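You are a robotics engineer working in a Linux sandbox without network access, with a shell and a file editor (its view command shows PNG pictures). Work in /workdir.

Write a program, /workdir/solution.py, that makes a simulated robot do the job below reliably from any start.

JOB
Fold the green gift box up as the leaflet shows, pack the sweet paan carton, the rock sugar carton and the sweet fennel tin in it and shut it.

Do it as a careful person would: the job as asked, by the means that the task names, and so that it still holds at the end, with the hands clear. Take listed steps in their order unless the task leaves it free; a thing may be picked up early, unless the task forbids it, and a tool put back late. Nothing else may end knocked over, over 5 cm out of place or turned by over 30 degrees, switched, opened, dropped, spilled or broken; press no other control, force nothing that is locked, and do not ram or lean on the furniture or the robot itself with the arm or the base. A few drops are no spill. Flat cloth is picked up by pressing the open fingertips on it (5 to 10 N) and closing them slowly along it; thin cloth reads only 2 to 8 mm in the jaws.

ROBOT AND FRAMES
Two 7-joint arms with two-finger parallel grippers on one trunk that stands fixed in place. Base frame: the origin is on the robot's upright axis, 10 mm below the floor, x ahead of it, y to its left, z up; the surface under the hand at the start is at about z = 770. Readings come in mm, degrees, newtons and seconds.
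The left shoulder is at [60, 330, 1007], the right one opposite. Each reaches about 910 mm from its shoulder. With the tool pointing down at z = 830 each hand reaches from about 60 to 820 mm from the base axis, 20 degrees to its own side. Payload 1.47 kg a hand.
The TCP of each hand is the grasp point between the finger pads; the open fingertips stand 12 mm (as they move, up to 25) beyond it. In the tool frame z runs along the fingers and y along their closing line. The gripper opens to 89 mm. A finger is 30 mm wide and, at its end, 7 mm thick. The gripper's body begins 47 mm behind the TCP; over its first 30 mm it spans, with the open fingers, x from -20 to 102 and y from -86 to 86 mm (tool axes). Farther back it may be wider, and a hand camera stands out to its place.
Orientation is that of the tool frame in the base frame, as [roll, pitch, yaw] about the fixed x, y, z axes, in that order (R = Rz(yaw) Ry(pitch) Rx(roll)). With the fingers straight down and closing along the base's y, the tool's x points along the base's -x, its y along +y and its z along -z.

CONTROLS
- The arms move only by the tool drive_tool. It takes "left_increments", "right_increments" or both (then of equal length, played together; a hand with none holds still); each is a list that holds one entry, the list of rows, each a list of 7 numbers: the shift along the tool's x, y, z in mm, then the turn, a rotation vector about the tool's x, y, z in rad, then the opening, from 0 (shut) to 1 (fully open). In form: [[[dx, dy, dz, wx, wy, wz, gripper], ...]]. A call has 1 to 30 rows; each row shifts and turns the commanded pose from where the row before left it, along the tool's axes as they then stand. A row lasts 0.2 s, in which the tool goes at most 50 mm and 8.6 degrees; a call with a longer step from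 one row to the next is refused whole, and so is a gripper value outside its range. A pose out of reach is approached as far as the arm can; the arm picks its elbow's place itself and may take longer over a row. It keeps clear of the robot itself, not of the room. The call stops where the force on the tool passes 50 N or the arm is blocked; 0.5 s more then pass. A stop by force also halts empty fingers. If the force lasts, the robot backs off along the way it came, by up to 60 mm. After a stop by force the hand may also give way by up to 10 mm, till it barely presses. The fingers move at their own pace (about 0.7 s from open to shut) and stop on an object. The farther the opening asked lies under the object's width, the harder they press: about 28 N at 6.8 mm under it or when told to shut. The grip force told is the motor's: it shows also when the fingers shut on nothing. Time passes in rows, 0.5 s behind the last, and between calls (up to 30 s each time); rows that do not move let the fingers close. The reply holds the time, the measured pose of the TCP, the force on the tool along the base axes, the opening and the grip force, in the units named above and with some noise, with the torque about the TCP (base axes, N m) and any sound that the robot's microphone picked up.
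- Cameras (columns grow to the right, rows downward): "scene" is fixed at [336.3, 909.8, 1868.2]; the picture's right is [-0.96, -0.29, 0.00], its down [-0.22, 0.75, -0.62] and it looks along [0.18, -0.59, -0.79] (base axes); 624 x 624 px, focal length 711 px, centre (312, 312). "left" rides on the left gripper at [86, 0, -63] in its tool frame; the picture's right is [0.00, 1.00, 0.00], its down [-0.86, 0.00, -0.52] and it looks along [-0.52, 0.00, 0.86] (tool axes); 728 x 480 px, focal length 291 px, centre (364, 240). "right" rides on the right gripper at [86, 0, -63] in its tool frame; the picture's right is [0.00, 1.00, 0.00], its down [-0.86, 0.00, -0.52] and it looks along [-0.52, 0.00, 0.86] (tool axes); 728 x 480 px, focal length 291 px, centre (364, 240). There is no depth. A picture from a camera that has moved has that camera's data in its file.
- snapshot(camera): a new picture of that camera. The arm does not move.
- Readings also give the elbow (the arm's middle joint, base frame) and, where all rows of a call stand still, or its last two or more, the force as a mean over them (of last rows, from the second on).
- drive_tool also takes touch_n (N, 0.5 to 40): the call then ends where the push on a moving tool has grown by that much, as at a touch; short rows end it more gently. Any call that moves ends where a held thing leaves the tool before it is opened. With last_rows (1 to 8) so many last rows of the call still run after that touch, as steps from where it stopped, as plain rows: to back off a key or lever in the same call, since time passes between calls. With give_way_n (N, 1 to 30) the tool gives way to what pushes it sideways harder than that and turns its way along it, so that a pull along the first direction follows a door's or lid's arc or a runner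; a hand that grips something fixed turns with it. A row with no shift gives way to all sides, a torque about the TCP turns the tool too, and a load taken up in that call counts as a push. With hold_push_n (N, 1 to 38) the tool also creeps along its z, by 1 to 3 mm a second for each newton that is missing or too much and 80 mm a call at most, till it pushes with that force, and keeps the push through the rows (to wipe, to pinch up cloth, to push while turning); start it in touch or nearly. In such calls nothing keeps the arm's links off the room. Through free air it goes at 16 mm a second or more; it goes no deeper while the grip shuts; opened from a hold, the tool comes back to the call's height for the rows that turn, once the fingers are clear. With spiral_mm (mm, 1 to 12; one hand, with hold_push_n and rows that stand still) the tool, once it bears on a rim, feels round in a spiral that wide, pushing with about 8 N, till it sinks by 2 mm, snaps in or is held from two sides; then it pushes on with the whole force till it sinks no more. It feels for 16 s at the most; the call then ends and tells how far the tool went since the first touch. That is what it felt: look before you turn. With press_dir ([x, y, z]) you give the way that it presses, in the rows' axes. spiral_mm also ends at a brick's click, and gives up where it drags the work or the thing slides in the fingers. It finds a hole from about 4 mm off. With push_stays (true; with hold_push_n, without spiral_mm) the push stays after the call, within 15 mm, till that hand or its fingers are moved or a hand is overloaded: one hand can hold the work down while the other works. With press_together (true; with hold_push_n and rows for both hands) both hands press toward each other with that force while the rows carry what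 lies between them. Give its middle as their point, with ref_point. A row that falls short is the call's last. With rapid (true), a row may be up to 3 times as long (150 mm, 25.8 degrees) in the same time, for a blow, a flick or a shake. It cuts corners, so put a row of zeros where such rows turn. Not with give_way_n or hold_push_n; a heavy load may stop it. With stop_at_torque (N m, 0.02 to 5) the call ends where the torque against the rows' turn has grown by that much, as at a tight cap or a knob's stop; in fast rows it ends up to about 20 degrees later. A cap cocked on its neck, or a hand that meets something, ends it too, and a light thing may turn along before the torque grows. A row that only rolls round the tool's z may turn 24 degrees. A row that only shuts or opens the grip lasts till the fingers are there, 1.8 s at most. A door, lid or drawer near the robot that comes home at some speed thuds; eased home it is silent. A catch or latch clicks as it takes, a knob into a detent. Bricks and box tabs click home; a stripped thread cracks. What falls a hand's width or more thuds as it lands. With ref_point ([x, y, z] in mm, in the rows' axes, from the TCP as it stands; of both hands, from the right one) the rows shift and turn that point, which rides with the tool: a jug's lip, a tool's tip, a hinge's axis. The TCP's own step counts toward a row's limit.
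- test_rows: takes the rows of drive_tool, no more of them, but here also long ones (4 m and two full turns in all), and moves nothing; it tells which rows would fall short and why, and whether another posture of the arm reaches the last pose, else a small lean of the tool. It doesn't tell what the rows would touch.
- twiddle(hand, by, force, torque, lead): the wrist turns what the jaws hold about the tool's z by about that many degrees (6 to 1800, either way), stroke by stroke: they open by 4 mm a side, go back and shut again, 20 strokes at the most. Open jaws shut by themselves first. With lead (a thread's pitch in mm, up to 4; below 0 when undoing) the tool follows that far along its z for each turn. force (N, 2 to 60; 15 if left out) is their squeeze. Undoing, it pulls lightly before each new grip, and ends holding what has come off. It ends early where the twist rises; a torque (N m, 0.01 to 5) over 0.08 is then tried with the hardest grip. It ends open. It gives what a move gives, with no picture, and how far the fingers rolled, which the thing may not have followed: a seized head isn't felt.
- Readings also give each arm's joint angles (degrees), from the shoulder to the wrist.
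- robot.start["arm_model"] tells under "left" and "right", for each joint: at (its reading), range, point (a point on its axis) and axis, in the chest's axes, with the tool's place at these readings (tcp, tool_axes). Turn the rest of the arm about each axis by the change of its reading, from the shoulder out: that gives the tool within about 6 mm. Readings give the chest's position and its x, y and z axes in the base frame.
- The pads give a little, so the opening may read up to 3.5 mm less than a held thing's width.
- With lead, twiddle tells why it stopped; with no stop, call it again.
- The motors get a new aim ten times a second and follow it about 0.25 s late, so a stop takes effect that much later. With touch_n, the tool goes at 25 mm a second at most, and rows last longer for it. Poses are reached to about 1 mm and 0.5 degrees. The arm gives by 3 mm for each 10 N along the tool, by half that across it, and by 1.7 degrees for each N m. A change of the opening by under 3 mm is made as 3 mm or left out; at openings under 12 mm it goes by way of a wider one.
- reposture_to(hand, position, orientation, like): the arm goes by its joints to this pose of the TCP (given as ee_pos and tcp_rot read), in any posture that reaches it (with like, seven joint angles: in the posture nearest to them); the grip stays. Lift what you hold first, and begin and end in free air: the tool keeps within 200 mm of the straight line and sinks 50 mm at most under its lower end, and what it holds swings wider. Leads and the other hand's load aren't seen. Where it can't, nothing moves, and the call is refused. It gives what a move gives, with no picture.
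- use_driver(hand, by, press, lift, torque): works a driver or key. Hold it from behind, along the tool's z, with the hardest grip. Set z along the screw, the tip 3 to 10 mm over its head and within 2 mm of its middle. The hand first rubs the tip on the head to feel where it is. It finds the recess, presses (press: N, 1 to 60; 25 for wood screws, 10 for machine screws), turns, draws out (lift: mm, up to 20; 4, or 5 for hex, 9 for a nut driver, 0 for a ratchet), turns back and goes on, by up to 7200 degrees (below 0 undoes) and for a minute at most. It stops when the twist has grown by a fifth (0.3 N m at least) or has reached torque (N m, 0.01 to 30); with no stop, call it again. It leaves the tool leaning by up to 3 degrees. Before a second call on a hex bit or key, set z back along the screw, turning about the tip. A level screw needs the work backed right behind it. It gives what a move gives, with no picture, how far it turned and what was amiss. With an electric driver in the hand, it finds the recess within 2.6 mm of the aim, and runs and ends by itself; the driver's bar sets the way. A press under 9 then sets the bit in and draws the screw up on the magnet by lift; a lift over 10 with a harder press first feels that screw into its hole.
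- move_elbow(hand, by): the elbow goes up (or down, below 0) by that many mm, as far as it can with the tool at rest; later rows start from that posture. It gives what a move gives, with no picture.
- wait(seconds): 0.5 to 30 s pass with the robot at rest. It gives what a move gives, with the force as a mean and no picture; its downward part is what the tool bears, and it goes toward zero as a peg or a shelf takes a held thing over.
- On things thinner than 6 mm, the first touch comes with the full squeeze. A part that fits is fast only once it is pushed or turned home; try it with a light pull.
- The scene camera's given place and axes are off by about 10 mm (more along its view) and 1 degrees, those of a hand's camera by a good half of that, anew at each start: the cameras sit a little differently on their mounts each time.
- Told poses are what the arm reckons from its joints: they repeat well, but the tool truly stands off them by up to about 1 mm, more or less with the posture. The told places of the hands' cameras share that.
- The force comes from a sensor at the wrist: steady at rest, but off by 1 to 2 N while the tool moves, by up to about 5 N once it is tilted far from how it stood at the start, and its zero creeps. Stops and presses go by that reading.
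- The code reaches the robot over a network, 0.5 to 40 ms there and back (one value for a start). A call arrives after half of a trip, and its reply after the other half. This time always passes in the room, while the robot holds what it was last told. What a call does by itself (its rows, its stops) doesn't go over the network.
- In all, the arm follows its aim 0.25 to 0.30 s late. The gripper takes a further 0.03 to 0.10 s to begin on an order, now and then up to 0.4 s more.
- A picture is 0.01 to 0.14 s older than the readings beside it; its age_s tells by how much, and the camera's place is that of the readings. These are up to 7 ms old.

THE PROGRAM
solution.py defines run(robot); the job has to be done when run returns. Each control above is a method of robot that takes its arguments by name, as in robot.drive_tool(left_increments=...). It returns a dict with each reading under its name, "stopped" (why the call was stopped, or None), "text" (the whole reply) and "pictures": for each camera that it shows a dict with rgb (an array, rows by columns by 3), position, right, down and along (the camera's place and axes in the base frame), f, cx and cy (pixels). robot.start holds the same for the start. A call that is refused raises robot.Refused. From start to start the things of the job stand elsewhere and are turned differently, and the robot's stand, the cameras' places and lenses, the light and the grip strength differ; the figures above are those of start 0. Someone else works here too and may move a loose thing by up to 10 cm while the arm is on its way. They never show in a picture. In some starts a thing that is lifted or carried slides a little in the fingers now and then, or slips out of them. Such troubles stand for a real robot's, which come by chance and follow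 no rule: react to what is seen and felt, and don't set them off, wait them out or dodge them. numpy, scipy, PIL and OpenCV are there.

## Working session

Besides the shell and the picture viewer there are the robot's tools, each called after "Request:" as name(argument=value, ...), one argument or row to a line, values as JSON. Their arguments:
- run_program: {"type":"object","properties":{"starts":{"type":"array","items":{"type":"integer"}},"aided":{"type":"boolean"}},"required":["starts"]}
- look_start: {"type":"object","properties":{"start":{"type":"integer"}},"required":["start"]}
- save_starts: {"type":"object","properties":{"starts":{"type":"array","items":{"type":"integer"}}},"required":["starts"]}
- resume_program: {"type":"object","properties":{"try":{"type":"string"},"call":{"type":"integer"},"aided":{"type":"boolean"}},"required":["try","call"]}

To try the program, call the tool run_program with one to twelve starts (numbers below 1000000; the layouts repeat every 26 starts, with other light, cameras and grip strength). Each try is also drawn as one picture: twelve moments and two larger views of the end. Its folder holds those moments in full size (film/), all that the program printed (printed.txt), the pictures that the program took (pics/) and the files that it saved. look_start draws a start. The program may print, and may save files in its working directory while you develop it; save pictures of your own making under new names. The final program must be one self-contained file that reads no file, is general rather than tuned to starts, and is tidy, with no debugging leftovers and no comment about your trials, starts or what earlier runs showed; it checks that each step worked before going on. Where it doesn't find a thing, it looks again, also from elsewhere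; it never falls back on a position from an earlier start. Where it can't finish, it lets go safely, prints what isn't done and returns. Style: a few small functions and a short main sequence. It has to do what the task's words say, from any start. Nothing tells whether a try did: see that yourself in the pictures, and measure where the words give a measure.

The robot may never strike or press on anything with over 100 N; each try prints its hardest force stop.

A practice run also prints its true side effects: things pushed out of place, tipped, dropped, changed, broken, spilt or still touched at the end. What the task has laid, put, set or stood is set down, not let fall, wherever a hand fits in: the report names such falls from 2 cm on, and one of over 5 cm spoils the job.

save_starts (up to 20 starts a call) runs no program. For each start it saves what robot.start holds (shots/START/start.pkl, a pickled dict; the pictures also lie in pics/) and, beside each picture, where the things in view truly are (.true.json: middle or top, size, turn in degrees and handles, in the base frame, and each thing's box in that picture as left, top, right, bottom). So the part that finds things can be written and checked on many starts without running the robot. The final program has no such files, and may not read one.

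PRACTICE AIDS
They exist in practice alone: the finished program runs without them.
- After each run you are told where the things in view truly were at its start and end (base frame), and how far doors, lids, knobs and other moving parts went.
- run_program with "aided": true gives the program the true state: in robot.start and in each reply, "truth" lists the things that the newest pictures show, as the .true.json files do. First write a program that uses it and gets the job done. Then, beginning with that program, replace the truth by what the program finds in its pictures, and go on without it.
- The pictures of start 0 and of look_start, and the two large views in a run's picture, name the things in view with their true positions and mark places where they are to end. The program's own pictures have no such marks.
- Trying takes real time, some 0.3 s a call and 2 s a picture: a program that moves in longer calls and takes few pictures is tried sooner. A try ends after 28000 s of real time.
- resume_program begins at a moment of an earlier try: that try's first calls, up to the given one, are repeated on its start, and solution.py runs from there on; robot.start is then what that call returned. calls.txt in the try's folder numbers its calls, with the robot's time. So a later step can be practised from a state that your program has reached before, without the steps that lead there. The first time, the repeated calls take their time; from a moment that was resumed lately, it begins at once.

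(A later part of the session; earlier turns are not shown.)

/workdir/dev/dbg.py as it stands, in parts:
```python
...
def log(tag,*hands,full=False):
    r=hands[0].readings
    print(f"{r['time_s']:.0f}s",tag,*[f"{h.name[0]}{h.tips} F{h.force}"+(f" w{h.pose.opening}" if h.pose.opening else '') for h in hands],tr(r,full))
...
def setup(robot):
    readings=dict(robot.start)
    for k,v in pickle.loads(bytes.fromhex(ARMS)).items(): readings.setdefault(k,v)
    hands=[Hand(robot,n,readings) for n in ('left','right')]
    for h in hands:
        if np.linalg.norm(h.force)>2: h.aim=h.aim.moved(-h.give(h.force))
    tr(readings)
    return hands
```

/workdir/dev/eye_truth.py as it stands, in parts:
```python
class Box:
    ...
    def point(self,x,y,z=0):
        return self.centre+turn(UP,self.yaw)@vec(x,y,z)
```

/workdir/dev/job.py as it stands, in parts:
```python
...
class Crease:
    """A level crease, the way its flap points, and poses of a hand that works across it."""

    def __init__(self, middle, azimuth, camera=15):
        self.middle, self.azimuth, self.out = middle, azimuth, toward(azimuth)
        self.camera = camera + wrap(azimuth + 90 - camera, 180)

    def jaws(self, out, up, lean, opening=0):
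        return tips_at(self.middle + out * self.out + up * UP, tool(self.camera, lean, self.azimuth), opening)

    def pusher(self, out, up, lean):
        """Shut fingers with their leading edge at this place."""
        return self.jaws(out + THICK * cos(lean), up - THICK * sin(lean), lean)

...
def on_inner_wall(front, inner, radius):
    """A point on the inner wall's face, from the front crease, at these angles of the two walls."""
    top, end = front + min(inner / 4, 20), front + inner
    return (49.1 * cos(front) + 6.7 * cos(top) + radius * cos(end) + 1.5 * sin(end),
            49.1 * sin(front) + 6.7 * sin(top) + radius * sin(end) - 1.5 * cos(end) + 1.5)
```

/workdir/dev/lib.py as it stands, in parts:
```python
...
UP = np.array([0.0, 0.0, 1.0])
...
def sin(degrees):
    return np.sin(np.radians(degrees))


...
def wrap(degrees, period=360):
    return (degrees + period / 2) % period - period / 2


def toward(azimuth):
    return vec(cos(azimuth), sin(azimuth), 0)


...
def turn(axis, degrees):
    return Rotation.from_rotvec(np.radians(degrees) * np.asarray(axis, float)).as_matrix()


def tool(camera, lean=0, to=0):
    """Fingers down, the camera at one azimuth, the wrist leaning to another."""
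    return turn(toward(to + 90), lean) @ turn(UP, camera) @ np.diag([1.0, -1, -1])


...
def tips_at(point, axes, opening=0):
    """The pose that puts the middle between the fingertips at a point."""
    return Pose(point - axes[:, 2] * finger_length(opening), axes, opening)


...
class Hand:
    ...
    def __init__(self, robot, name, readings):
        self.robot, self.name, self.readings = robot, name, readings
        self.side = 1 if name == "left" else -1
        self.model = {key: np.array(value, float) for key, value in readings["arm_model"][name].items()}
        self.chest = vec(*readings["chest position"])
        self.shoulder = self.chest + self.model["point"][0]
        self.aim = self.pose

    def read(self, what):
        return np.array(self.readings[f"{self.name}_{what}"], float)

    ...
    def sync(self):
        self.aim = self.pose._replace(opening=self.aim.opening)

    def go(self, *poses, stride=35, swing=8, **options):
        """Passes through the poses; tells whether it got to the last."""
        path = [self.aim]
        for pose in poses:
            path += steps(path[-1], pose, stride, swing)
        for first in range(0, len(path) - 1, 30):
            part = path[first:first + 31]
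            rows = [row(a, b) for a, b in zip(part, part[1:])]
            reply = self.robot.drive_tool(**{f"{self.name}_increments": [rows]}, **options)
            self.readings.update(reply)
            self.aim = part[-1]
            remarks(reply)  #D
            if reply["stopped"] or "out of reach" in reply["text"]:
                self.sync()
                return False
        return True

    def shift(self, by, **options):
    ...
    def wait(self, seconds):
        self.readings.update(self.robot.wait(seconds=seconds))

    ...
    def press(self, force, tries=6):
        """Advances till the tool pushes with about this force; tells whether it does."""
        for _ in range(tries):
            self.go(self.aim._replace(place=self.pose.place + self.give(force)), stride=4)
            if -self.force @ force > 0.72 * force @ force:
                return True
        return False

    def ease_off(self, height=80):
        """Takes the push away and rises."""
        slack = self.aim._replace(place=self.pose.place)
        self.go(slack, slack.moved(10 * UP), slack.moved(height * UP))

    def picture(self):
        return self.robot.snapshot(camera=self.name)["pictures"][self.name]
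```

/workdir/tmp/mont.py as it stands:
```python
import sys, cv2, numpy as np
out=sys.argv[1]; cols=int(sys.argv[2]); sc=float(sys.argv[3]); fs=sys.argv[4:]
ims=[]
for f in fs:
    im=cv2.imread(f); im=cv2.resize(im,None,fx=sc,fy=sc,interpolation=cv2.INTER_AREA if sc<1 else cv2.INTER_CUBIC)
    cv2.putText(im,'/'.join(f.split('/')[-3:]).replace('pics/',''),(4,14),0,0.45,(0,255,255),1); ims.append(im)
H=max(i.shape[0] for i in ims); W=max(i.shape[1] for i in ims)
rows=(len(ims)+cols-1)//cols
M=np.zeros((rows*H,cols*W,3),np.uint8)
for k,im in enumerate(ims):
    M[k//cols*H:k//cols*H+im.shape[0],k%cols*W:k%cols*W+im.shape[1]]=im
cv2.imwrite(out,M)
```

Request:
resume_program(
  try="032_start17",
  call=69,
  aided=true,
)

```text
start 17: the program ran to its end; ended at 191 s after 24 calls; force stops 0; side effects: giftbox is still touched; giftbox front is still touched; giftbox inner is still touched; picture: runs/033_start17/film.png
truly, at the start (base frame, mm): green gift box middle [563.0, 159.0, 754.0], turned 75.0 degrees; sweet paan carton middle [587.0, -141.0, 771.0], turned -122.0 degrees; green gift box inside top [561.0, 159.0, 755.0], turned 75.0 degrees; rock sugar carton middle [525.0, -85.0, 770.0], turned -122.0 degrees; sweet fennel tin middle [476.0, -182.0, 770.0], turned -122.0 degrees; sweets board middle [534.0, -150.0, 756.0], turned -122.0 degrees; green gift box back wall middle [469.0, 183.0, 754.0], turned to -0.0 degrees (shut 90.0, open 0.0); green gift box lid middle [381.0, 206.0, 754.0], turned to -0.0 degrees (shut 90.0, open 0.0); green gift box left side middle [536.0, 56.0, 754.0], turned to -0.0 degrees (shut 90.0, open 0.0); green gift box left back ear middle [443.0, 80.0, 754.0], turned to 0.0 degrees (shut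 90.0, open 0.0); green gift box left lid wing middle [354.0, 114.0, 754.0], turned to 0.0 degrees (shut 90.0, open 0.0); green gift box right lid wing middle [403.0, 299.0, 754.0], turned to 0.0 degrees (shut 90.0, open 0.0); green gift box right back ear middle [497.0, 285.0, 754.0], turned to 0.0 degrees (shut 90.0, open 0.0); green gift box lid flap middle [298.0, 228.0, 754.0], turned to -0.0 degrees (shut 90.0, open 0.0); green gift box left front ear middle [630.0, 31.0, 754.0], turned to -0.0 degrees (shut 90.0, open 0.0); green gift box right side middle [589.0, 261.0, 754.0], turned to -0.0 degrees (shut 90.0, open 0.0)
truly, at the end (base frame, mm): green gift box middle [490.0, 197.0, 754.0], turned 105.0 degrees; green gift box inside top [489.0, 197.0, 755.0], turned 105.0 degrees; green gift box wall top middle [557.0, 215.0, 805.0], turned to 42.7 degrees (shut 90.0, open 0.0); green gift box inner wall middle [550.0, 213.0, 784.0], turned to 123.7 degrees (shut 90.0, open 0.0); green gift box front wall middle [560.0, 215.0, 778.0], turned to 90.4 degrees (shut 90.0, open 0.0); green gift box left back ear middle [439.0, 127.0, 779.0], turned to 92.1 degrees (shut 90.0, open 0.0); green gift box right front ear middle [543.0, 266.0, 780.0], turned to 89.8 degrees (shut 90.0, open 0.0); green gift box back wall middle [397.0, 173.0, 754.0], turned to 0.0 degrees (shut 90.0, open 0.0); green gift box right back ear middle [411.0, 234.0, 779.0], turned to 91.0 degrees (shut 90.0, open 0.0); green gift box left side middle [511.0, 117.0, 778.0], turned to 87.0 degrees (shut 90.0, open 0.0); green gift box right side middle [470.0, 278.0, 778.0], turned to 87.0 degrees (shut 90.0, open 0.0); green gift box lid middle [309.0, 150.0, 754.0], turned to -0.0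 degrees (shut 90.0, open 0.0); green gift box left lid wing middle [330.0, 57.0, 754.0], turned to 0.0 degrees (shut 90.0, open 0.0); green gift box right lid wing middle [282.0, 242.0, 754.0], turned to 0.0 degrees (shut 90.0, open 0.0); green gift box lid flap middle [226.0, 129.0, 754.0], turned to -0.0 degrees (shut 90.0, open 0.0); sweets board middle [534.0, -150.0, 756.0], turned -122.0 degrees
truly, parts that move: green gift box back wall turns from 90 (shut) to 0 (open) degrees: -0 at the start, -0.1 to 0.1 on the way, 0 at the end; green gift box lid turns from 90 (shut) to 0 (open) degrees: -0 at the start, -0.1 to -0 on the way, -0 at the end; green gift box left side turns from 90 (shut) to 0 (open) degrees: -0 at the start, -0 to 146.8 on the way, 87 at the end; green gift box left back ear turns from 90 (shut) to 0 (open) degrees: 0 at the start, -27.9 to 166.5 on the way, 92.1 at the end; green gift box left lid wing turns from 90 (shut) to 0 (open) degrees: 0 at the start, 0 to 0 on the way, 0 at the end; green gift box right lid wing turns from 90 (shut) to 0 (open) degrees: 0 at the start, 0 to 0 on the way, 0 at the end; green gift box right back ear turns from 90 (shut) to 0 (open) degrees: 0 at the start, -27.9 to 167.4 on the way, 91 at the end; green gift box lid flap turns from 90 (shut) to 0 (open) degrees: -0 at the start, -0 to -0 on the way, -0 at the end
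158s pin r[465.4 189.2 757.6] F[-1.7  1.4 20.5] [489, 197, 754] y105 t0
166s edge l[662.2 243.5 752.3] F[10.4  1.9  0.2] 
169s pried l[647.3 239.3 784.6] F[10.2  2.8  5.1] [487, 197, 754] y105 t0 in:26 top:17
True
172s rest l[665.2 244.5 756.5] F[-0.3 -0.2 -0.1] in:8 top:3
174s L l[622.7 232.9 791.2] F[3.8 0.6 2.2] in:63 top:17
179s up l[530.4 207.6 816.6] F[ 0.6 -0.4  2.1] Fwall:81 in:73 top:16
[557.8 215.6 752. ] 15.0 -28.588267667785647
181s open l[551.9 213.1 816.8] F[-0.6 -0.1  2.7] w40.0 Fwall:80 in:74 top:15
182s (-31, 14, 54) l[550.2 212.9 807.5] F[-0.3  0.1  2.8] w46.4 Fwall:85 in:85
184s (-31, 8, 46) l[547.2 211.9 799.9] F[-0.6  0.2  3.6] w38.8 Fwall:86 LFear:92 Lside:83 in:97 top:14
   !! ['stopped in row 3 (left hand): the held thing left the tool; the commanded pose is now the measured one']
186s (-28, 3, 38) l[545.7 211.3 791.6] F[-0.3  0.1  1.5] w31.2 Fwall:87 LFear:89 Lside:85 RFear:89 Rside:85 in:111
187s (-23, 2, 30) l[547.8 212.2 783.4] F[-2.4 -1.2  4.5] w24.8 Fwall:90 LFear:90 Lside:86 RFear:90 Rside:86 [488, 197, 754] y105 t0 in:126 top:16
189s (-16, 2, 24) l[550.3 212.5 780.4] F[-6.6 -0.4 11.2] w20.4 [489, 197, 754] y105 t0 in:127 top:24
190s (-11, 2, 22) l[552.2 212.7 778.1] F[-8.5 -1.5 11.3] w18.0 Lside:87 Rside:87 [490, 197, 754] y105 t0 in:126 top:32
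191s (-8.5, 1.5, 21) l[554.1 212.7 776.7] F[-8.3 -1.1 10.8] w14.8 in:124 top:42
```

```bash
cd /workdir && ls runs/033_start17/pics; tail -4 runs/033_start17/calls.txt; python3 tmp/mont.py tmp/m.png 2 1 runs/033_start17/pics/0[1-9]*_*.png runs/033_start17/pics/1*_*.png 2>/dev/null || python3 tmp/mont.py tmp/m.png 2 1 $(ls runs/033_start17/pics/*.png | tail -2)
```

```text
119_left.json
119_left.png
120_right.json
120_right.png
90 189.6 s drive_tool
91 190.9 s drive_tool
92 190.9 s snapshot
93 191.0 s snapshot
```

View /workdir/tmp/m.png

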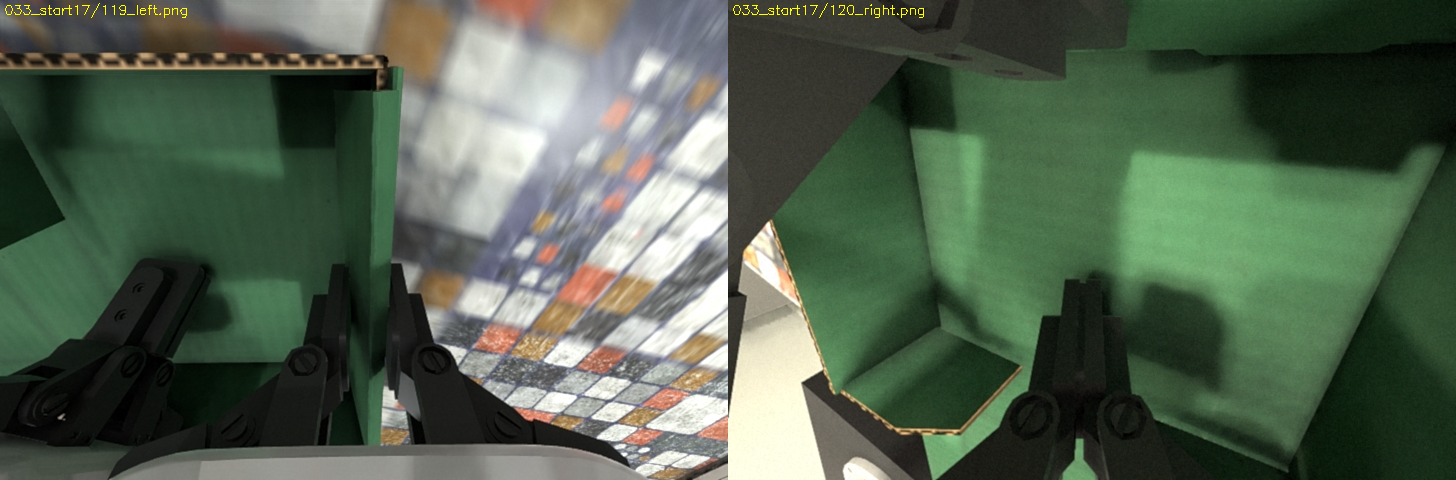

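```bash
cd /workdir && cat > dev/t19.py <<'EOF'
def run(robot):
    left,right=setup(robot); box=Box(left,752.2)
    az=box.yaw-90; out=toward(az)
    c=Crease(box.point(0,-71.5),az,90)
    def straddle(inner,outer,z): return c.jaws((inner+outer)/2,z,0,outer-inner)
    log('start',left)
    left.go(*[straddle(-4,-4,22)]*4,stride=3); log('shut',left)
    left.wait(2); log('w',left)
    for z in (19,16,13):
        left.go(straddle(-3.5,-3.5,z),stride=2); log(z,left)
    left.go(*[straddle(-20,12,16)]*3); log('open',left)
    left.go(straddle(-20,12,75),*[straddle(-3.3,-3.3,75)]*3,straddle(-3.3,-3.3,58)); log('over',left)
    for f in (8,15,25):
        left.press(-f*UP); log(f,left)
    left.ease_off(40); log('off',left)
    left.picture(); right.picture()
EOF
./mk t19
```

```text
(no output)
```

Request:
resume_program(
  try="033_start17",
  call=91,
  aided=true,
)

```text
start 17: the program ran to its end; ended at 207 s after 15 calls; force stops 0; side effects: giftbox is still touched; picture: runs/034_start17/film.png
truly, at the start (base frame, mm): green gift box middle [563.0, 159.0, 754.0], turned 75.0 degrees; sweet paan carton middle [587.0, -141.0, 771.0], turned -122.0 degrees; green gift box inside top [561.0, 159.0, 755.0], turned 75.0 degrees; rock sugar carton middle [525.0, -85.0, 770.0], turned -122.0 degrees; sweet fennel tin middle [476.0, -182.0, 770.0], turned -122.0 degrees; sweets board middle [534.0, -150.0, 756.0], turned -122.0 degrees; green gift box back wall middle [469.0, 183.0, 754.0], turned to -0.0 degrees (shut 90.0, open 0.0); green gift box lid middle [381.0, 206.0, 754.0], turned to -0.0 degrees (shut 90.0, open 0.0); green gift box left side middle [536.0, 56.0, 754.0], turned to -0.0 degrees (shut 90.0, open 0.0);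 green gift box left back ear middle [443.0, 80.0, 754.0], turned to 0.0 degrees (shut 90.0, open 0.0); green gift box left lid wing middle [354.0, 114.0, 754.0], turned to 0.0 degrees (shut 90.0, open 0.0); green gift box right lid wing middle [403.0, 299.0, 754.0], turned to 0.0 degrees (shut 90.0, open 0.0); green gift box right back ear middle [497.0, 285.0, 754.0], turned to 0.0 degrees (shut 90.0, open 0.0); green gift box lid flap middle [298.0, 228.0, 754.0], turned to -0.0 degrees (shut 90.0, open 0.0); green gift box left front ear middle [630.0, 31.0, 754.0], turned to -0.0 degrees (shut 90.0, open 0.0); green gift box right side middle [589.0, 261.0, 754.0], turned to -0.0 degrees (shut 90.0, open 0.0)
truly, at the end (base frame, mm): green gift box middle [490.0, 198.0, 754.0], turned 105.0 degrees; green gift box inside top [488.0, 198.0, 755.0], turned 105.0 degrees; rock sugar carton middle [525.0, -85.0, 770.0], turned -122.0 degrees; green gift box left back ear middle [439.0, 126.0, 780.0], turned to 92.0 degrees (shut 90.0, open 0.0); green gift box inner wall middle [567.0, 219.0, 809.0], turned to 72.0 degrees (shut 90.0, open 0.0); green gift box back wall middle [397.0, 173.0, 754.0], turned to 0.0 degrees (shut 90.0, open 0.0); green gift box right back ear middle [409.0, 235.0, 781.0], turned to 91.0 degrees (shut 90.0, open 0.0); green gift box left side middle [511.0, 118.0, 778.0], turned to 84.8 degrees (shut 90.0, open 0.0); green gift box wall top middle [588.0, 225.0, 796.0], turned to 31.6 degrees (shut 90.0, open 0.0); green gift box front wall middle [573.0, 221.0, 773.0], turned to 52.2 degrees (shut 90.0, open 0.0); green gift box right side middle [468.0, 279.0, 778.0], turned to 84.6 degrees (shut 90.0, open 0.0); green gift box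 right front ear middle [540.0, 269.0, 781.0], turned to 91.7 degrees (shut 90.0, open 0.0); green gift box lid middle [309.0, 149.0, 754.0], turned to -0.0 degrees (shut 90.0, open 0.0); green gift box left lid wing middle [331.0, 57.0, 754.0], turned to 0.0 degrees (shut 90.0, open 0.0); green gift box right lid wing middle [281.0, 241.0, 754.0], turned to 0.0 degrees (shut 90.0, open 0.0); green gift box lid flap middle [225.0, 127.0, 754.0], turned to -0.0 degrees (shut 90.0, open 0.0)
truly, parts that move: green gift box back wall turns from 90 (shut) to 0 (open) degrees: -0 at the start, -0 to 0.2 on the way, 0 at the end; green gift box lid turns from 90 (shut) to 0 (open) degrees: -0 at the start, -0.1 to -0 on the way, -0 at the end; green gift box left side turns from 90 (shut) to 0 (open) degrees: -0 at the start, -0 to 90 on the way, 84.8 at the end; green gift box left back ear turns from 90 (shut) to 0 (open) degrees: 0 at the start, 0 to 92.1 on the way, 92 at the end; green gift box left lid wing turns from 90 (shut) to 0 (open) degrees: 0 at the start, 0 to 0 on the way, 0 at the end; green gift box right lid wing turns from 90 (shut) to 0 (open) degrees: 0 at the start, 0 to 0 on the way, 0 at the end; green gift box right back ear turns from 90 (shut) to 0 (open) degrees: 0 at the start, 0 to 91.1 on the way, 91 at the end; green gift box lid flap turns from 90 (shut) to 0 (open) degrees: -0 at the start, -0 to -0 on the way, -0 at the end
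191s start l[554.1 212.8 776.5] F[-8.3 -1.1 10.8] w14.8 
192s shut l[555.4 213.5 776.8] F[-1.2 -0.2  3.7] w10.4 Fwall:91 in:123 top:53
195s w l[555.4 213.7 776.6] F[-0.5 -0.2  4.2] w9.2 Lside:88 Rside:88 [489, 197, 754] y105 t0 in:121 top:58
196s 19 l[555.4 213.7 776.4] F[-4.8  0.2  9.2] w9.2 Fwall:90 top:59
197s 16 l[555.5 213.7 776.4] F[-8.1  1.1 15.4] w9.2 in:120
198s 13 l[555.4 213.9 776.2] F[-11.1   1.8  21.2] w9.2 
199s open l[556.4 212.7 775.1] F[-2.3 -0.7 10.6] w32.5 Fwall:89 in:109 top:48
201s over l[555.2 214.9 811.6] F[-0.5  0.1  0.6] Fwall:51 LFear:89 Lside:85 RFear:89 Rside:85 [490, 198, 754] y105 t0 in:79 top:34
203s 8 l[552.  214.1 807.6] F[-0.6 -0.7  6.1] Fwall:54 LFear:91 RFear:91 in:83
205s 15 l[550.1 213.7 803.4] F[ 1.1 -1.  12.7] Fwall:55 LFear:93 Lside:90 RFear:93 Rside:90 in:87 top:35
206s 25 l[549.8 213.7 803.2] F[ 0.6  0.5 21.5] 
207s off l[547.8 212.9 842.9] F[-0.4  0.  -0.5] Fwall:52 Lside:85 RFear:92 Rside:85 in:72 top:32
```

```bash
cd /workdir && cat > dev/t19.py <<'EOF'
def run(robot):
    left,right=setup(robot); box=Box(left,752.2)
    az=box.yaw-90; out=toward(az)
    c=Crease(box.point(0,-71.5),az,90)
    def straddle(inner,outer,z): return c.jaws((inner+outer)/2,z,0,outer-inner)
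    log('start',left,right)
    left.go(*[straddle(-4,-4,23)]*4,stride=3); log('shut',left)
    right.ease_off(70)
    ax=tool(box.yaw-90,35,box.yaw+175)
    right.go(tips_at(box.point(-60,20,80),ax),tips_at(box.point(-60,-66,75),ax),tips_at(box.point(-60,-66,59),ax)); log('over',left,right)
    for f in (8,15,22,30):
        right.press(-f*UP); log(f,left,right)
    left.go(*[straddle(-9.5,1.5,23)]*3); log('loose',left,right)
    left.go(*[straddle(-11,3,23)]*3); log('looser',left,right)
    left.go(*[straddle(-4,-4,23)]*3); log('shut',left,right)
    right.ease_off(40); log('off',left,right)
    left.go(*[straddle(-20,12,23)]*3); log('open',left)
    left.picture(); right.picture()
EOF
./mk t19
```

```text
(no output)
```

Request:
resume_program(
  try="033_start17",
  call=91,
  aided=true,
)

```text
start 17: the program ran to its end; ended at 214 s after 21 calls; force stops 0; side effects: giftbox front is still touched; giftbox inner is still touched; picture: runs/035_start17/film.png
truly, at the start (base frame, mm): green gift box middle [563.0, 159.0, 754.0], turned 75.0 degrees; sweet paan carton middle [587.0, -141.0, 771.0], turned -122.0 degrees; green gift box inside top [561.0, 159.0, 755.0], turned 75.0 degrees; rock sugar carton middle [525.0, -85.0, 770.0], turned -122.0 degrees; sweet fennel tin middle [476.0, -182.0, 770.0], turned -122.0 degrees; sweets board middle [534.0, -150.0, 756.0], turned -122.0 degrees; green gift box back wall middle [469.0, 183.0, 754.0], turned to -0.0 degrees (shut 90.0, open 0.0); green gift box lid middle [381.0, 206.0, 754.0], turned to -0.0 degrees (shut 90.0, open 0.0); green gift box left side middle [536.0, 56.0, 754.0], turned to -0.0 degrees (shut 90.0, open 0.0); green gift box left back ear middle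 [443.0, 80.0, 754.0], turned to 0.0 degrees (shut 90.0, open 0.0); green gift box left lid wing middle [354.0, 114.0, 754.0], turned to 0.0 degrees (shut 90.0, open 0.0); green gift box right lid wing middle [403.0, 299.0, 754.0], turned to 0.0 degrees (shut 90.0, open 0.0); green gift box right back ear middle [497.0, 285.0, 754.0], turned to 0.0 degrees (shut 90.0, open 0.0); green gift box lid flap middle [298.0, 228.0, 754.0], turned to -0.0 degrees (shut 90.0, open 0.0); green gift box left front ear middle [630.0, 31.0, 754.0], turned to -0.0 degrees (shut 90.0, open 0.0); green gift box right side middle [589.0, 261.0, 754.0], turned to -0.0 degrees (shut 90.0, open 0.0)
truly, at the end (base frame, mm): green gift box middle [504.0, 194.0, 755.0], turned 103.0 degrees; green gift box inside top [502.0, 193.0, 757.0], turned 103.0 degrees; green gift box wall top middle [576.0, 211.0, 809.0], turned to 37.3 degrees (shut 90.0, open 0.0); green gift box inner wall middle [555.0, 206.0, 799.0], turned to 90.2 degrees (shut 90.0, open 0.0); green gift box front wall middle [576.0, 211.0, 782.0], turned to 82.8 degrees (shut 90.0, open 0.0); green gift box left side middle [522.0, 113.0, 780.0], turned to 87.3 degrees (shut 90.0, open 0.0); green gift box right front ear middle [558.0, 262.0, 783.0], turned to 88.9 degrees (shut 90.0, open 0.0); green gift box left front ear middle [582.0, 158.0, 783.0], turned to 88.9 degrees (shut 90.0, open 0.0); green gift box right side middle [484.0, 274.0, 780.0], turned to 87.3 degrees (shut 90.0, open 0.0); green gift box left back ear middle [451.0, 124.0, 779.0], turned to 91.9 degrees (shut 90.0, open 0.0); green gift box right back ear middle [425.0, 232.0, 779.0], turned to 90.9 degrees (shut 90.0, open 0.0); green gift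 box back wall middle [410.0, 172.0, 754.0], turned to 1.5 degrees (shut 90.0, open 0.0); green gift box left lid wing middle [341.0, 57.0, 754.0], turned to 1.5 degrees (shut 90.0, open 0.0); green gift box lid middle [322.0, 151.0, 754.0], turned to 0.0 degrees (shut 90.0, open 0.0); green gift box right lid wing middle [297.0, 243.0, 754.0], turned to 0.1 degrees (shut 90.0, open 0.0); green gift box lid flap middle [238.0, 131.0, 754.0], turned to -0.0 degrees (shut 90.0, open 0.0)
truly, parts that move: green gift box back wall turns from 90 (shut) to 0 (open) degrees: -0 at the start, -1.1 to 4.1 on the way, 1.5 at the end; green gift box lid turns from 90 (shut) to 0 (open) degrees: -0 at the start, -0.1 to 1.4 on the way, 0 at the end; green gift box left side turns from 90 (shut) to 0 (open) degrees: -0 at the start, -0 to 88 on the way, 87.3 at the end; green gift box left back ear turns from 90 (shut) to 0 (open) degrees: 0 at the start, 0 to 92.1 on the way, 91.9 at the end; green gift box left lid wing turns from 90 (shut) to 0 (open) degrees: 0 at the start, 0 to 1.5 on the way, 1.5 at the end; green gift box right lid wing turns from 90 (shut) to 0 (open) degrees: 0 at the start, 0 to 0.1 on the way, 0.1 at the end; green gift box right back ear turns from 90 (shut) to 0 (open) degrees: 0 at the start, 0 to 91 on the way, 90.9 at the end; green gift box lid flap turns from 90 (shut) to 0 (open) degrees: -0 at the start, -0 to -0 on the way, -0 at the end
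191s start l[554.1 212.8 776.5] F[-8.3 -1.1 10.8] w14.8 r[464.9 188.5 757.5] F[ 4.6  2.6 -0.1] 
192s shut l[555.2 213.6 776.9] F[-1.  -0.2  3.5] w10.4 Fwall:91 [490, 198, 754] y105 t0 in:123 top:53
   !! ['stopped in row 4 (right hand): the arm was blocked (hand on the other arm); the commanded pose is now the measured one']
196s over l[565.9 215.4 790.8] F[ 10.3   3.6 -10.8] w9.6 r[565.7 158.1 820. ] F[-10.9  -3.6   9. ] Bwall:-1 Fwall:90 Lside:88 Rside:88 [501, 196, 767] y107 t1 in:120 top:59
197s 8 l[563.7 214.7 790.5] F[ 5.   3.8 -8.6] w9.2 r[562.5 157.2 819.6] F[-5.4 -3.8  6.7] [498, 197, 767] y107 t1 top:60
203s 15 l[563.7 208.8 794.3] F[ 0.3 -2.6 -3.5] w9.2 r[551.5 146.4 787.9] F[-0.6  2.6  3.6] Bwall:3 Lwing:1 [496, 197, 769] y105 t10 lid:1
206s 22 l[563.3 207.8 794.8] F[-0.1 -4.1 -3.3] w9.2 r[543.  149.9 775.4] F[ 1.5  2.1 18.3] [496, 196, 770] y105 t12
207s 30 l[563.2 207.8 794.8] F[ 0.4 -4.1 -3.4] w9.2 r[543.1 149.9 775.4] F[ 2.9  1.7 25.1] 
209s loose l[563.3 207.7 797.1] F[-3.1 -3.   0.9] w11.6 r[543.6 148.1 775. ] F[ 2.4 -0.6 25. ] Bwall:4 [496, 196, 773] y105 t14 in:119 top:57
210s looser l[563.1 208.  796.8] F[-2.6 -2.7  1.4] w15.2 r[543.7 148.  774.9] F[ 2.5 -0.9 25. ] in:118 top:54
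212s shut l[563.4 208.3 796.3] F[-1.7 -2.8  0.2] w9.2 r[543.7 148.  774.9] F[ 2.4 -0.9 25. ] Fwall:91 [496, 196, 774] y105 t14 in:122 top:58
213s off l[564.2 209.2 796.3] F[0.  0.1 0.4] w9.2 r[542.5 147.1 816.1] F[-0.2  0.3 -1.1] Lwing:2 [497, 197, 774] y105 t14 in:121
214s open l[564.2 209.2 796.6] F[-0.4 -0.1 -0.4] w32.8 Bwall:2 Fwall:83 Lside:87 RFear:89 Rside:87 [504, 194, 755] y103 t1 in:90 lid:0 top:37
```

```bash
cd /workdir && ls runs/035_start17/film; python3 tmp/mont.py tmp/m.png 2 1 runs/035_start17/film/00*.png runs/035_start17/film/03*.png $(ls runs/035_start17/pics/*.png | tail -2)
```

```text
00_190s.png
01_190s.png
02_200s.png
03_200s.png
04_200s.png
05_200s.png
06_212s.png
07_212s.png
08_212s.png
09_212s.png
10_214s.png
11_214s.png
```

View /workdir/tmp/m.png

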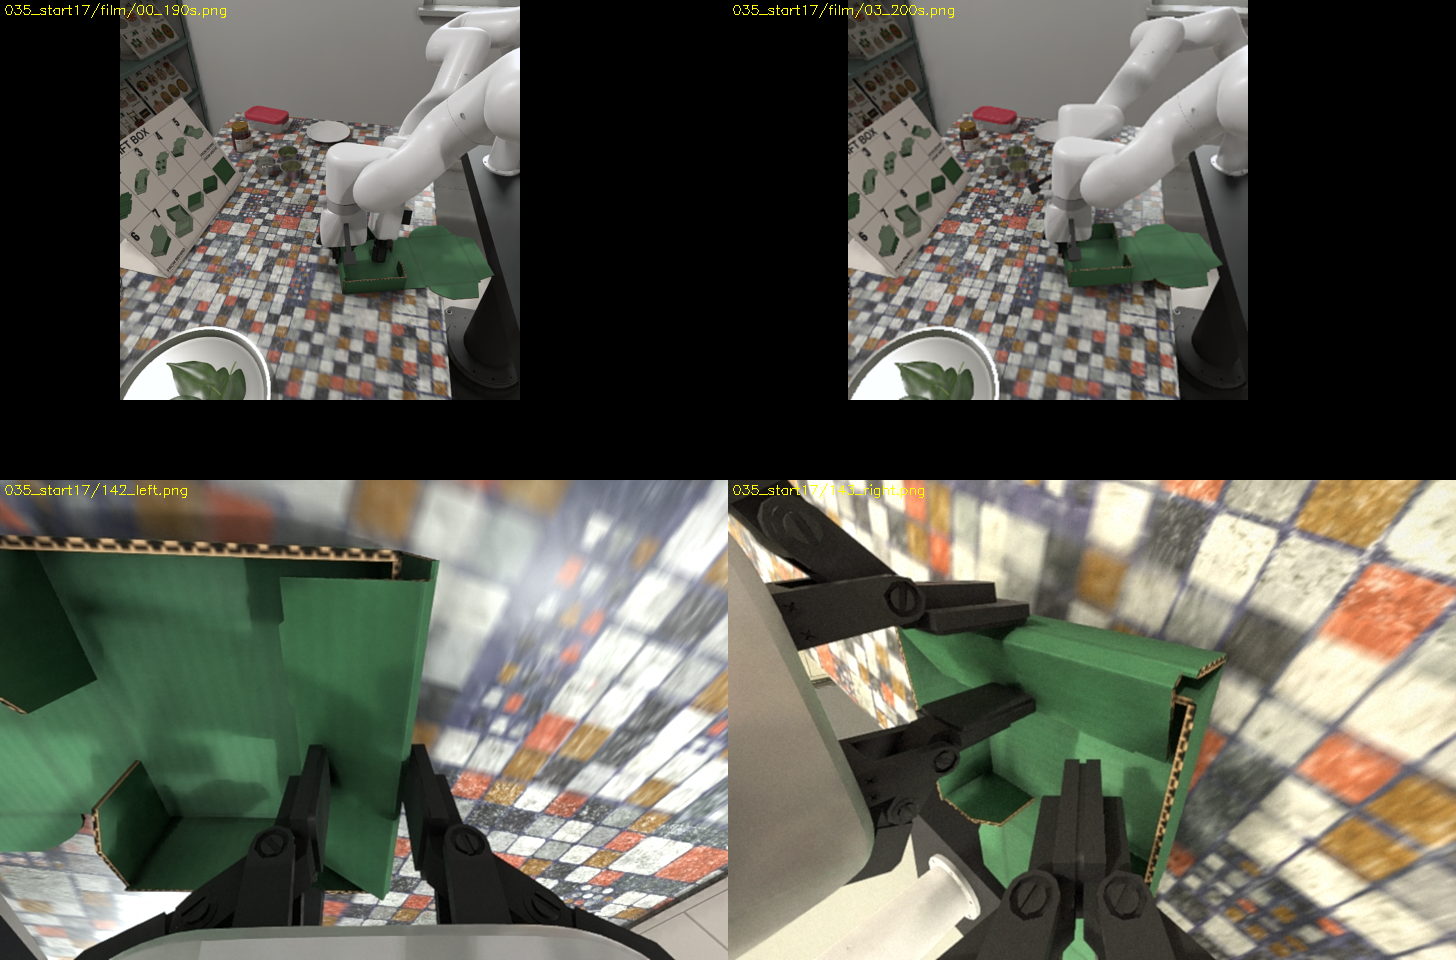

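```bash
cd /workdir
python3 - <<'EOF'
s=open('dev/lib.py').read()
s=s.replace('''                self.sync()
                return False''','''                self.sync()
                if reply["stopped"]:
                    self.mate.sync()
                return False''')
s=s.replace("        self.aim = self.pose\n\n    def read","        self.aim, self.mate = self.pose, None\n\n    def read")
open('dev/lib.py','w').write(s)
s=open('dev/dbg.py').read()
s=s.replace("    for h in hands:\n","    hands[0].mate,hands[1].mate=hands[::-1]\n    for h in hands:\n")
open('dev/dbg.py','w').write(s)
s=open('dev/job.py').read()
s=s.replace('''    def __init__(self, middle, azimuth, camera=15):
        self.middle, self.azimuth, self.out = middle, azimuth, toward(azimuth)
        self.camera = camera + wrap(azimuth + 90 - camera, 180)
''','''    def __init__(self, middle, azimuth, camera=15, tilt=0):
        self.middle, self.azimuth, self.out = middle + 15 * abs(sin(tilt)) * UP, azimuth, toward(azimuth)
        self.camera = camera + wrap(azimuth + 90 - camera, 180)
        self.tilted = turn(toward(self.camera + 90), tilt)
''')
s=s.replace("up * UP, tool(self.camera, lean, self.azimuth), opening)","up * UP, self.tilted @ tool(self.camera, lean, self.azimuth), opening)")
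open('dev/job.py','w').write(s)
EOF
cat > dev/t18.py <<'EOF'
def run(robot):
    left,right=setup(robot); box=Box(left,752.0)
    az=box.yaw-90; out=toward(az)
    c=Crease(box.point(0,-71.5),az,90)
    left.go(c.pusher(95,6,25),*[c.pusher(*on_inner_wall(0,a,35),25) for a in np.linspace(15,50,4)],stride=7)
    c=Crease(box.point(20,-71.5),az,90,15)
    left.go(*[c.pusher(*on_inner_wall(0,a,35),25) for a in (65,75,85)],stride=7); log('L',left)
    left.go(*[c.pusher(*on_inner_wall(a,85,35),25-a*.29) for a in np.linspace(8,87,10)],stride=8); log('up',left)
    def straddle(inner,outer,z): return c.jaws((inner+outer)/2,z,0,outer-inner)
    left.go(*[straddle(*p) for p in ((-26,16,64),(-31,16,54),(-31,12,46),(-28,10,38),(-22,8,29))],stride=3); log('rolled',left,right)
    left.go(straddle(-15,2,24),*[straddle(-4,-4,23)]*4,stride=3); log('shut',left,right)
    right.ease_off(70)
    ax=tool(box.yaw-90,30,box.yaw+175)
    right.go(tips_at(box.point(-50,20,80),ax),tips_at(box.point(-50,-66,75),ax),tips_at(box.point(-50,-66,59),ax)); log('over',left,right)
    for f in (8,15,22,30):
        right.press(-f*UP); log(f,left,right)
    left.go(*[straddle(-9.5,1.5,23)]*3); log('loose',left,right)
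    left.go(*[straddle(-4,-4,23)]*3); log('shut',left,right)
    right.ease_off(40); log('off',left,right)
    left.go(*[straddle(-16,8,23)]*3); log('open',left)
    left.picture(); right.picture()
EOF
./mk t18; sed -n 8,14p runs/033_start17/calls.txt; grep -n "17[0-4]\." runs/033_start17/calls.txt
```

```text
8 18.6 s drive_tool
9 20.0 s drive_tool
10 21.7 s drive_tool
11 24.7 s drive_tool
12 25.8 s drive_tool
13 26.6 s drive_tool
14 27.9 s drive_tool
81:81 171.5 s drive_tool
82:82 174.1 s drive_tool
```

Request:
resume_program(
  try="033_start17",
  call=81,
  aided=true,
)

```text
start 17: the program ran to its end; ended at 201 s after 18 calls; force stops 0; side effects: giftbox front is still touched; giftbox inner is still touched; picture: runs/036_start17/film.png
truly, at the start (base frame, mm): green gift box middle [563.0, 159.0, 754.0], turned 75.0 degrees; sweet paan carton middle [587.0, -141.0, 771.0], turned -122.0 degrees; green gift box inside top [561.0, 159.0, 755.0], turned 75.0 degrees; rock sugar carton middle [525.0, -85.0, 770.0], turned -122.0 degrees; sweet fennel tin middle [476.0, -182.0, 770.0], turned -122.0 degrees; sweets board middle [534.0, -150.0, 756.0], turned -122.0 degrees; green gift box back wall middle [469.0, 183.0, 754.0], turned to -0.0 degrees (shut 90.0, open 0.0); green gift box lid middle [381.0, 206.0, 754.0], turned to -0.0 degrees (shut 90.0, open 0.0); green gift box left side middle [536.0, 56.0, 754.0], turned to -0.0 degrees (shut 90.0, open 0.0); green gift box left back ear middle [443.0, 80.0, 754.0], turned to 0.0 degrees (shut 90.0, open 0.0); green gift box left lid wing middle [354.0, 114.0, 754.0], turned to 0.0 degrees (shut 90.0, open 0.0); green gift box right lid wing middle [403.0, 299.0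, 754.0], turned to 0.0 degrees (shut 90.0, open 0.0); green gift box right back ear middle [497.0, 285.0, 754.0], turned to 0.0 degrees (shut 90.0, open 0.0); green gift box lid flap middle [298.0, 228.0, 754.0], turned to -0.0 degrees (shut 90.0, open 0.0); green gift box left front ear middle [630.0, 31.0, 754.0], turned to -0.0 degrees (shut 90.0, open 0.0); green gift box right side middle [589.0, 261.0, 754.0], turned to -0.0 degrees (shut 90.0, open 0.0)
truly, at the end (base frame, mm): green gift box middle [492.0, 202.0, 754.0], turned 105.0 degrees; sweet paan carton middle [587.0, -141.0, 771.0], turned -122.0 degrees; green gift box inside top [490.0, 201.0, 755.0], turned 105.0 degrees; sweet fennel tin middle [476.0, -182.0, 770.0], turned -122.0 degrees; green gift box wall top middle [560.0, 220.0, 805.0], turned to 55.7 degrees (shut 90.0, open 0.0); green gift box inner wall middle [546.0, 216.0, 785.0], turned to 97.8 degrees (shut 90.0, open 0.0); green gift box front wall middle [562.0, 220.0, 778.0], turned to 87.9 degrees (shut 90.0, open 0.0); green gift box right front ear middle [545.0, 270.0, 779.0], turned to 89.4 degrees (shut 90.0, open 0.0); green gift box left front ear middle [571.0, 168.0, 779.0], turned to 89.4 degrees (shut 90.0, open 0.0); green gift box right side middle [471.0, 282.0, 778.0], turned to 88.0 degrees (shut 90.0, open 0.0); green gift box left side middle [512.0, 122.0, 778.0], turned to 88.0 degrees (shut 90.0, open 0.0); green gift box right back ear middle [412.0, 238.0, 779.0], turned to 90.9 degrees (shut 90.0, open 0.0); green gift box left back ear middle [440.0, 132.0, 779.0], turned to 92.0 degrees (shut 90.0, open 0.0); green gift box back wall middle [399.0, 178.0, 754.0], turned to 0.0 degrees (shut 90.0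, open 0.0); green gift box lid middle [310.0, 155.0, 754.0], turned to -0.0 degrees (shut 90.0, open 0.0); green gift box right lid wing middle [284.0, 247.0, 754.0], turned to 0.0 degrees (shut 90.0, open 0.0)
truly, parts that move: green gift box back wall turns from 90 (shut) to 0 (open) degrees: -0 at the start, -0.8 to 0.1 on the way, 0 at the end; green gift box lid turns from 90 (shut) to 0 (open) degrees: -0 at the start, -0.2 to -0 on the way, -0 at the end; green gift box left side turns from 90 (shut) to 0 (open) degrees: -0 at the start, -0 to 88.3 on the way, 88 at the end; green gift box left back ear turns from 90 (shut) to 0 (open) degrees: 0 at the start, 0 to 92.1 on the way, 92 at the end; green gift box left lid wing turns from 90 (shut) to 0 (open) degrees: 0 at the start, 0 to 0 on the way, 0 at the end; green gift box right lid wing turns from 90 (shut) to 0 (open) degrees: 0 at the start, 0 to 0 on the way, 0 at the end; green gift box right back ear turns from 90 (shut) to 0 (open) degrees: 0 at the start, 0 to 91.1 on the way, 90.9 at the end; green gift box lid flap turns from 90 (shut) to 0 (open) degrees: -0 at the start, -0 to -0 on the way, -0 at the end
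176s L l[615.8 249.7 793.9] F[ 3.5 -1.6  1.3] Fwall:2 [486, 199, 754] y107 t0 in:63 top:17
180s up l[523.9 227.  820.1] F[ 0.7 -1.3  2.1] Fwall:84 in:69 top:16
185s rolled l[542.6 231.9 789.9] F[-7.4 -0.1 12.8] w31.2 r[463.3 189.2 757.7] F[-3.9  0.4 21.1] Fwall:90 LFear:90 Lside:84 RFear:90 Rside:85 in:116 top:21
187s shut l[546.6 231.9 782.3] F[-5.5 -2.  10.5] w17.2 r[465.6 189.6 757.5] F[-1.5  2.  19.9] Lside:86 Rside:86 [489, 199, 754] y106 t0 in:121 top:39
191s over l[548.4 233.3 779.2] F[ 0.  -0.2  3.2] w9.2 r[565.7 165.6 810.2] F[ 0.   0.3 -0.6] Bwall:-1 Fwall:91 Lside:88 Rside:88 [486, 201, 754] y105 t1 top:58
193s 8 l[548.5 233.3 779.2] F[0.9 0.1 2.6] w9.2 r[566.2 165.6 807.8] F[-1.7 -1.4  7.9] Fwall:90 [486, 201, 755] y105 t1
194s 15 l[548.5 233.4 779.2] F[1.7 0.5 2.4] w9.2 r[566.4 165.8 807.6] F[-2.3 -3.4 14.7] in:120 top:59
194s 22 l[548.4 233.4 779.1] F[2.1 0.8 2. ] w9.2 r[566.3 165.8 807.3] F[-2.3 -3.6 21.1] 
195s 30 l[548.3 233.4 779.1] F[2.1 1.  2. ] w9.2 r[566.1 165.7 807.2] F[-1.7 -4.4 28.7] [486, 201, 754] y105 t1 top:60
197s loose l[546.4 233.4 777.1] F[-2.5  0.3 -3. ] w14.4 r[566.2 165.8 806. ] F[-1.4 -3.9 27.4] Bwall:0 Fwall:89 [486, 201, 754] y105 t0 in:96 top:75
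199s shut l[547.6 233.7 777.1] F[-1.6  2.3 -1.3] w13.2 r[566.2 165.9 806.2] F[-1.8 -4.  28.1] [487, 202, 754] y104 t0 in:100 top:72
200s off l[548.6 232.9 778.7] F[-0.5 -0.2 -0.7] w9.6 r[567.4 167.  845.4] F[ 0.   0.4 -1. ] Fwall:90 [486, 200, 755] y105 t0 in:111 top:69
201s open l[548.5 232.9 779.8] F[-0.8 -0.9  1.2] w24.0 Fwall:88 LFear:89 RFear:89 [492, 202, 754] y105 t0 in:98 top:56
```

```bash
cd /workdir && python3 - <<'EOF'
s=open('dev/t18.py').read()
s=s[:s.index("    left.go(straddle(-15,2,24)")]+'''    left.go(straddle(-21,1,25),straddle(-21,1,17),stride=3); log('deep',left,right)
    right.ease_off(70)
    ax=tool(box.yaw-90,30,box.yaw+175)
    right.go(tips_at(box.point(-50,20,80),ax),tips_at(box.point(-50,-66,75),ax),tips_at(box.point(-50,-66,59),ax)); log('over',left,right)
    for f in (8,16,25):
        right.press(-f*UP); log(f,left,right)
    right.wait(2); left.go(straddle(-21,1,14),stride=3); log('w',left,right)
    right.press(-12*UP); log(12,left,right)
    left.go(straddle(-12,1,12),*[straddle(-4,-4,12)]*4,stride=3); log('shut',left,right)
    right.wait(1); log('w',left,right)
    right.press(-25*UP); log(25,left,right)
    right.ease_off(40); log('off',left,right)
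    left.go(*[straddle(-16,8,12)]*3); log('open',left)
    left.picture(); right.picture()
'''
open('dev/t18.py','w').write(s)
EOF
./mk t18
```

```text
(no output)
```

Request:
resume_program(
  try="033_start17",
  call=81,
  aided=true,
)

```text
start 17: the program ran to its end; ended at 207 s after 20 calls; force stops 0; side effects: giftbox front is still touched; giftbox inner is still touched; picture: runs/037_start17/film.png
truly, at the start (base frame, mm): green gift box middle [563.0, 159.0, 754.0], turned 75.0 degrees; sweet paan carton middle [587.0, -141.0, 771.0], turned -122.0 degrees; green gift box inside top [561.0, 159.0, 755.0], turned 75.0 degrees; rock sugar carton middle [525.0, -85.0, 770.0], turned -122.0 degrees; sweet fennel tin middle [476.0, -182.0, 770.0], turned -122.0 degrees; sweets board middle [534.0, -150.0, 756.0], turned -122.0 degrees; green gift box back wall middle [469.0, 183.0, 754.0], turned to -0.0 degrees (shut 90.0, open 0.0); green gift box lid middle [381.0, 206.0, 754.0], turned to -0.0 degrees (shut 90.0, open 0.0); green gift box left side middle [536.0, 56.0, 754.0], turned to -0.0 degrees (shut 90.0, open 0.0); green gift box left back ear middle [443.0, 80.0, 754.0], turned to 0.0 degrees (shut 90.0, open 0.0); green gift box left lid wing middle [354.0, 114.0, 754.0], turned to 0.0 degrees (shut 90.0, open 0.0); green gift box right lid wing middle [403.0, 299.0, 754.0], turned to 0.0 degrees (shut 90.0, open 0.0); green gift box right back ear middle [497.0, 285.0, 754.0], turned to 0.0 degrees (shut 90.0, open 0.0); green gift box lid flap middle [298.0, 228.0, 754.0], turned to -0.0 degrees (shut 90.0, open 0.0); green gift box left front ear middle [630.0, 31.0, 754.0], turned to -0.0 degrees (shut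 90.0, open 0.0); green gift box right side middle [589.0, 261.0, 754.0], turned to -0.0 degrees (shut 90.0, open 0.0)
truly, at the end (base frame, mm): green gift box middle [493.0, 205.0, 754.0], turned 105.0 degrees; sweet paan carton middle [587.0, -141.0, 771.0], turned -122.0 degrees; green gift box inside top [491.0, 204.0, 755.0], turned 105.0 degrees; sweet fennel tin middle [476.0, -182.0, 770.0], turned -122.0 degrees; green gift box inner wall middle [549.0, 220.0, 785.0], turned to 110.4 degrees (shut 90.0, open 0.0); green gift box wall top middle [560.0, 223.0, 805.0], turned to 48.2 degrees (shut 90.0, open 0.0); green gift box front wall middle [562.0, 223.0, 778.0], turned to 89.3 degrees (shut 90.0, open 0.0); green gift box right front ear middle [545.0, 274.0, 780.0], turned to 89.6 degrees (shut 90.0, open 0.0); green gift box left front ear middle [573.0, 171.0, 780.0], turned to 89.6 degrees (shut 90.0, open 0.0); green gift box right side middle [471.0, 285.0, 778.0], turned to 86.9 degrees (shut 90.0, open 0.0); green gift box left side middle [514.0, 125.0, 778.0], turned to 87.0 degrees (shut 90.0, open 0.0); green gift box right back ear middle [413.0, 241.0, 780.0], turned to 90.9 degrees (shut 90.0, open 0.0); green gift box left back ear middle [442.0, 134.0, 779.0], turned to 92.0 degrees (shut 90.0, open 0.0); green gift box back wall middle [400.0, 180.0, 754.0], turned to 0.0 degrees (shut 90.0, open 0.0); green gift box lid middle [312.0, 156.0, 754.0], turned to -0.1 degrees (shut 90.0, open 0.0); green gift box right lid wing middle [284.0, 248.0, 754.0], turned to 0.0 degrees (shut 90.0, open 0.0)
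truly, parts that move: green gift box back wall turns from 90 (shut) to 0 (open) degrees: -0 at the start, -0.9 to 0.1 on the way, 0 at the end; green gift box lid turns from 90 (shut) to 0 (open) degrees: -0 at the start, -0.1 to -0 on the way, -0.1 at the end; green gift box left side turns from 90 (shut) to 0 (open) degrees: -0 at the start, -0 to 88 on the way, 87 at the end; green gift box left back ear turns from 90 (shut) to 0 (open) degrees: 0 at the start, 0 to 92.1 on the way, 92 at the end; green gift box left lid wing turns from 90 (shut) to 0 (open) degrees: 0 at the start, 0 to 0 on the way, 0 at the end; green gift box right lid wing turns from 90 (shut) to 0 (open) degrees: 0 at the start, 0 to 0 on the way, 0 at the end; green gift box right back ear turns from 90 (shut) to 0 (open) degrees: 0 at the start, 0 to 91 on the way, 90.9 at the end; green gift box lid flap turns from 90 (shut) to 0 (open) degrees: -0 at the start, -0 to -0 on the way, -0 at the end
176s L l[615.8 249.7 793.9] F[ 3.5 -1.6  1.3] Fwall:2 [486, 199, 754] y107 t0 in:63 top:17
180s up l[523.9 227.  820.1] F[ 0.7 -1.3  2.1] Fwall:84 in:69 top:16
185s rolled l[542.6 231.9 789.9] F[-7.4 -0.1 12.8] w31.2 r[463.3 189.2 757.7] F[-3.9  0.4 21.1] Fwall:90 LFear:90 Lside:84 RFear:90 Rside:85 in:116 top:21
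   !! ['stopped in row 5 (left hand): the held thing left the tool; the commanded pose is now the measured one']
187s deep l[541.9 231.2 777.9] F[-1.6 -0.7  1.6] w23.6 r[463.5 189.3 758.8] F[ 0.3 -0.3  1.8] Fwall:89 Lside:86 Rside:86 [487, 199, 754] y107 t0 in:115 top:39
191s over l[541.6 231.4 778.6] F[-0.5 -0.1  0.2] w23.2 r[564.8 166.3 810.5] F[0.  0.3 0.4] Fwall:90 [486, 201, 754] y105 t0 in:117 top:36
192s 8 l[541.5 231.4 778.6] F[-0.1  0.5 -0.1] w23.2 r[565.  166.1 809.5] F[-0.4 -1.5  8.4] Lside:87 Rside:87
193s 16 l[541.6 231.4 778.6] F[ 0.4  0.9 -0.5] w23.2 r[565.  166.4 808.9] F[-1.5 -3.8 16.9] 
194s 25 l[541.5 231.4 778.6] F[ 0.6  1.5 -0.7] w23.2 r[565.  166.4 808.7] F[-0.9 -4.3 25.4] in:116 top:37
   !! ['stopped in row 3 (left hand): the held thing left the tool; the commanded pose is now the measured one']
198s w l[541.7 230.3 773.9] F[-1.1  0.4  0.8] w22.4 r[564.  165.8 809.6] F[-0.5 -0.7  2. ] top:42
199s 12 l[542.1 230.5 773.9] F[-0.8 -0.1  0.3] w22.8 r[564.3 166.6 809. ] F[-1.3 -2.9 12.5] 
201s shut l[548.7 232.6 770.1] F[-1.6 -1.8  5.4] w9.2 r[563.  166.1 807.7] F[-1.7 -2.7 11.5] Bwall:-1 Fwall:91 Lside:88 Rside:88 [486, 202, 754] y105 t1 in:122 top:58
203s w l[548.8 232.8 770. ] F[-1.6 -1.7  5.7] w9.2 r[563.  166.3 807.6] F[-1.7 -2.4 11.3] Fwall:90 [486, 202, 754] y105 t0 in:120 top:59
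204s 25 l[548.8 233.  769.9] F[-0.4 -0.9  4.2] w9.2 r[563.  166.5 807. ] F[-1.3 -4.  25.2] Bwall:0 top:60
205s off l[548.9 233.5 769.7] F[-2.5  0.1  7.4] w9.2 r[562.8 166.2 843.5] F[-0.1  0.1 -1.9] [487, 202, 754] y105 t0
207s open l[547.7 234.6 767.7] F[ 0.6 -0.5  1.8] w24.8 Fwall:89 Lside:87 Rside:87 [493, 205, 754] y105 t0 in:110 top:48
```

```bash
cd /workdir && python3 - <<'EOF'
s=open('dev/t18.py').read()
s=s[:s.index("    left.go(straddle(-21,1,25)")]+'''    left.go(straddle(-22,8,13),stride=3); log('deep',left,right)
    left.go(straddle(-14,1,13),*[straddle(-5,-5,13)]*4,stride=3); log('shut',left,right)
    right.ease_off(70)
    ax=tool(box.yaw-90,30,box.yaw+175)
    right.go(tips_at(box.point(-50,20,80),ax),tips_at(box.point(-50,-66,75),ax),tips_at(box.point(-50,-66,59),ax)); log('over',left,right)
    left.go(*[left.aim._replace(opening=13)]*2); log('13',left); print(left.read('grip_force'))
    left.go(*[left.aim._replace(opening=9.3)]*2); log('9',left); print(left.read('grip_force'))
    for f in (8,18,28):
        right.press(-f*UP-f/7*out); log(f,left,right)
    right.wait(2); log('w',left,right)
    right.press(-36*UP-5*out); log(36,left,right)
    left.go(*[left.aim._replace(opening=0)]*2); log('0',left); print(left.read('grip_force'))
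    right.ease_off(40); log('off',left,right)
    left.go(*[straddle(-16,8,12)]*3); log('open',left)
    left.picture(); right.picture()
'''
open('dev/t18.py','w').write(s)
EOF
./mk t18
```

```text
(no output)
```

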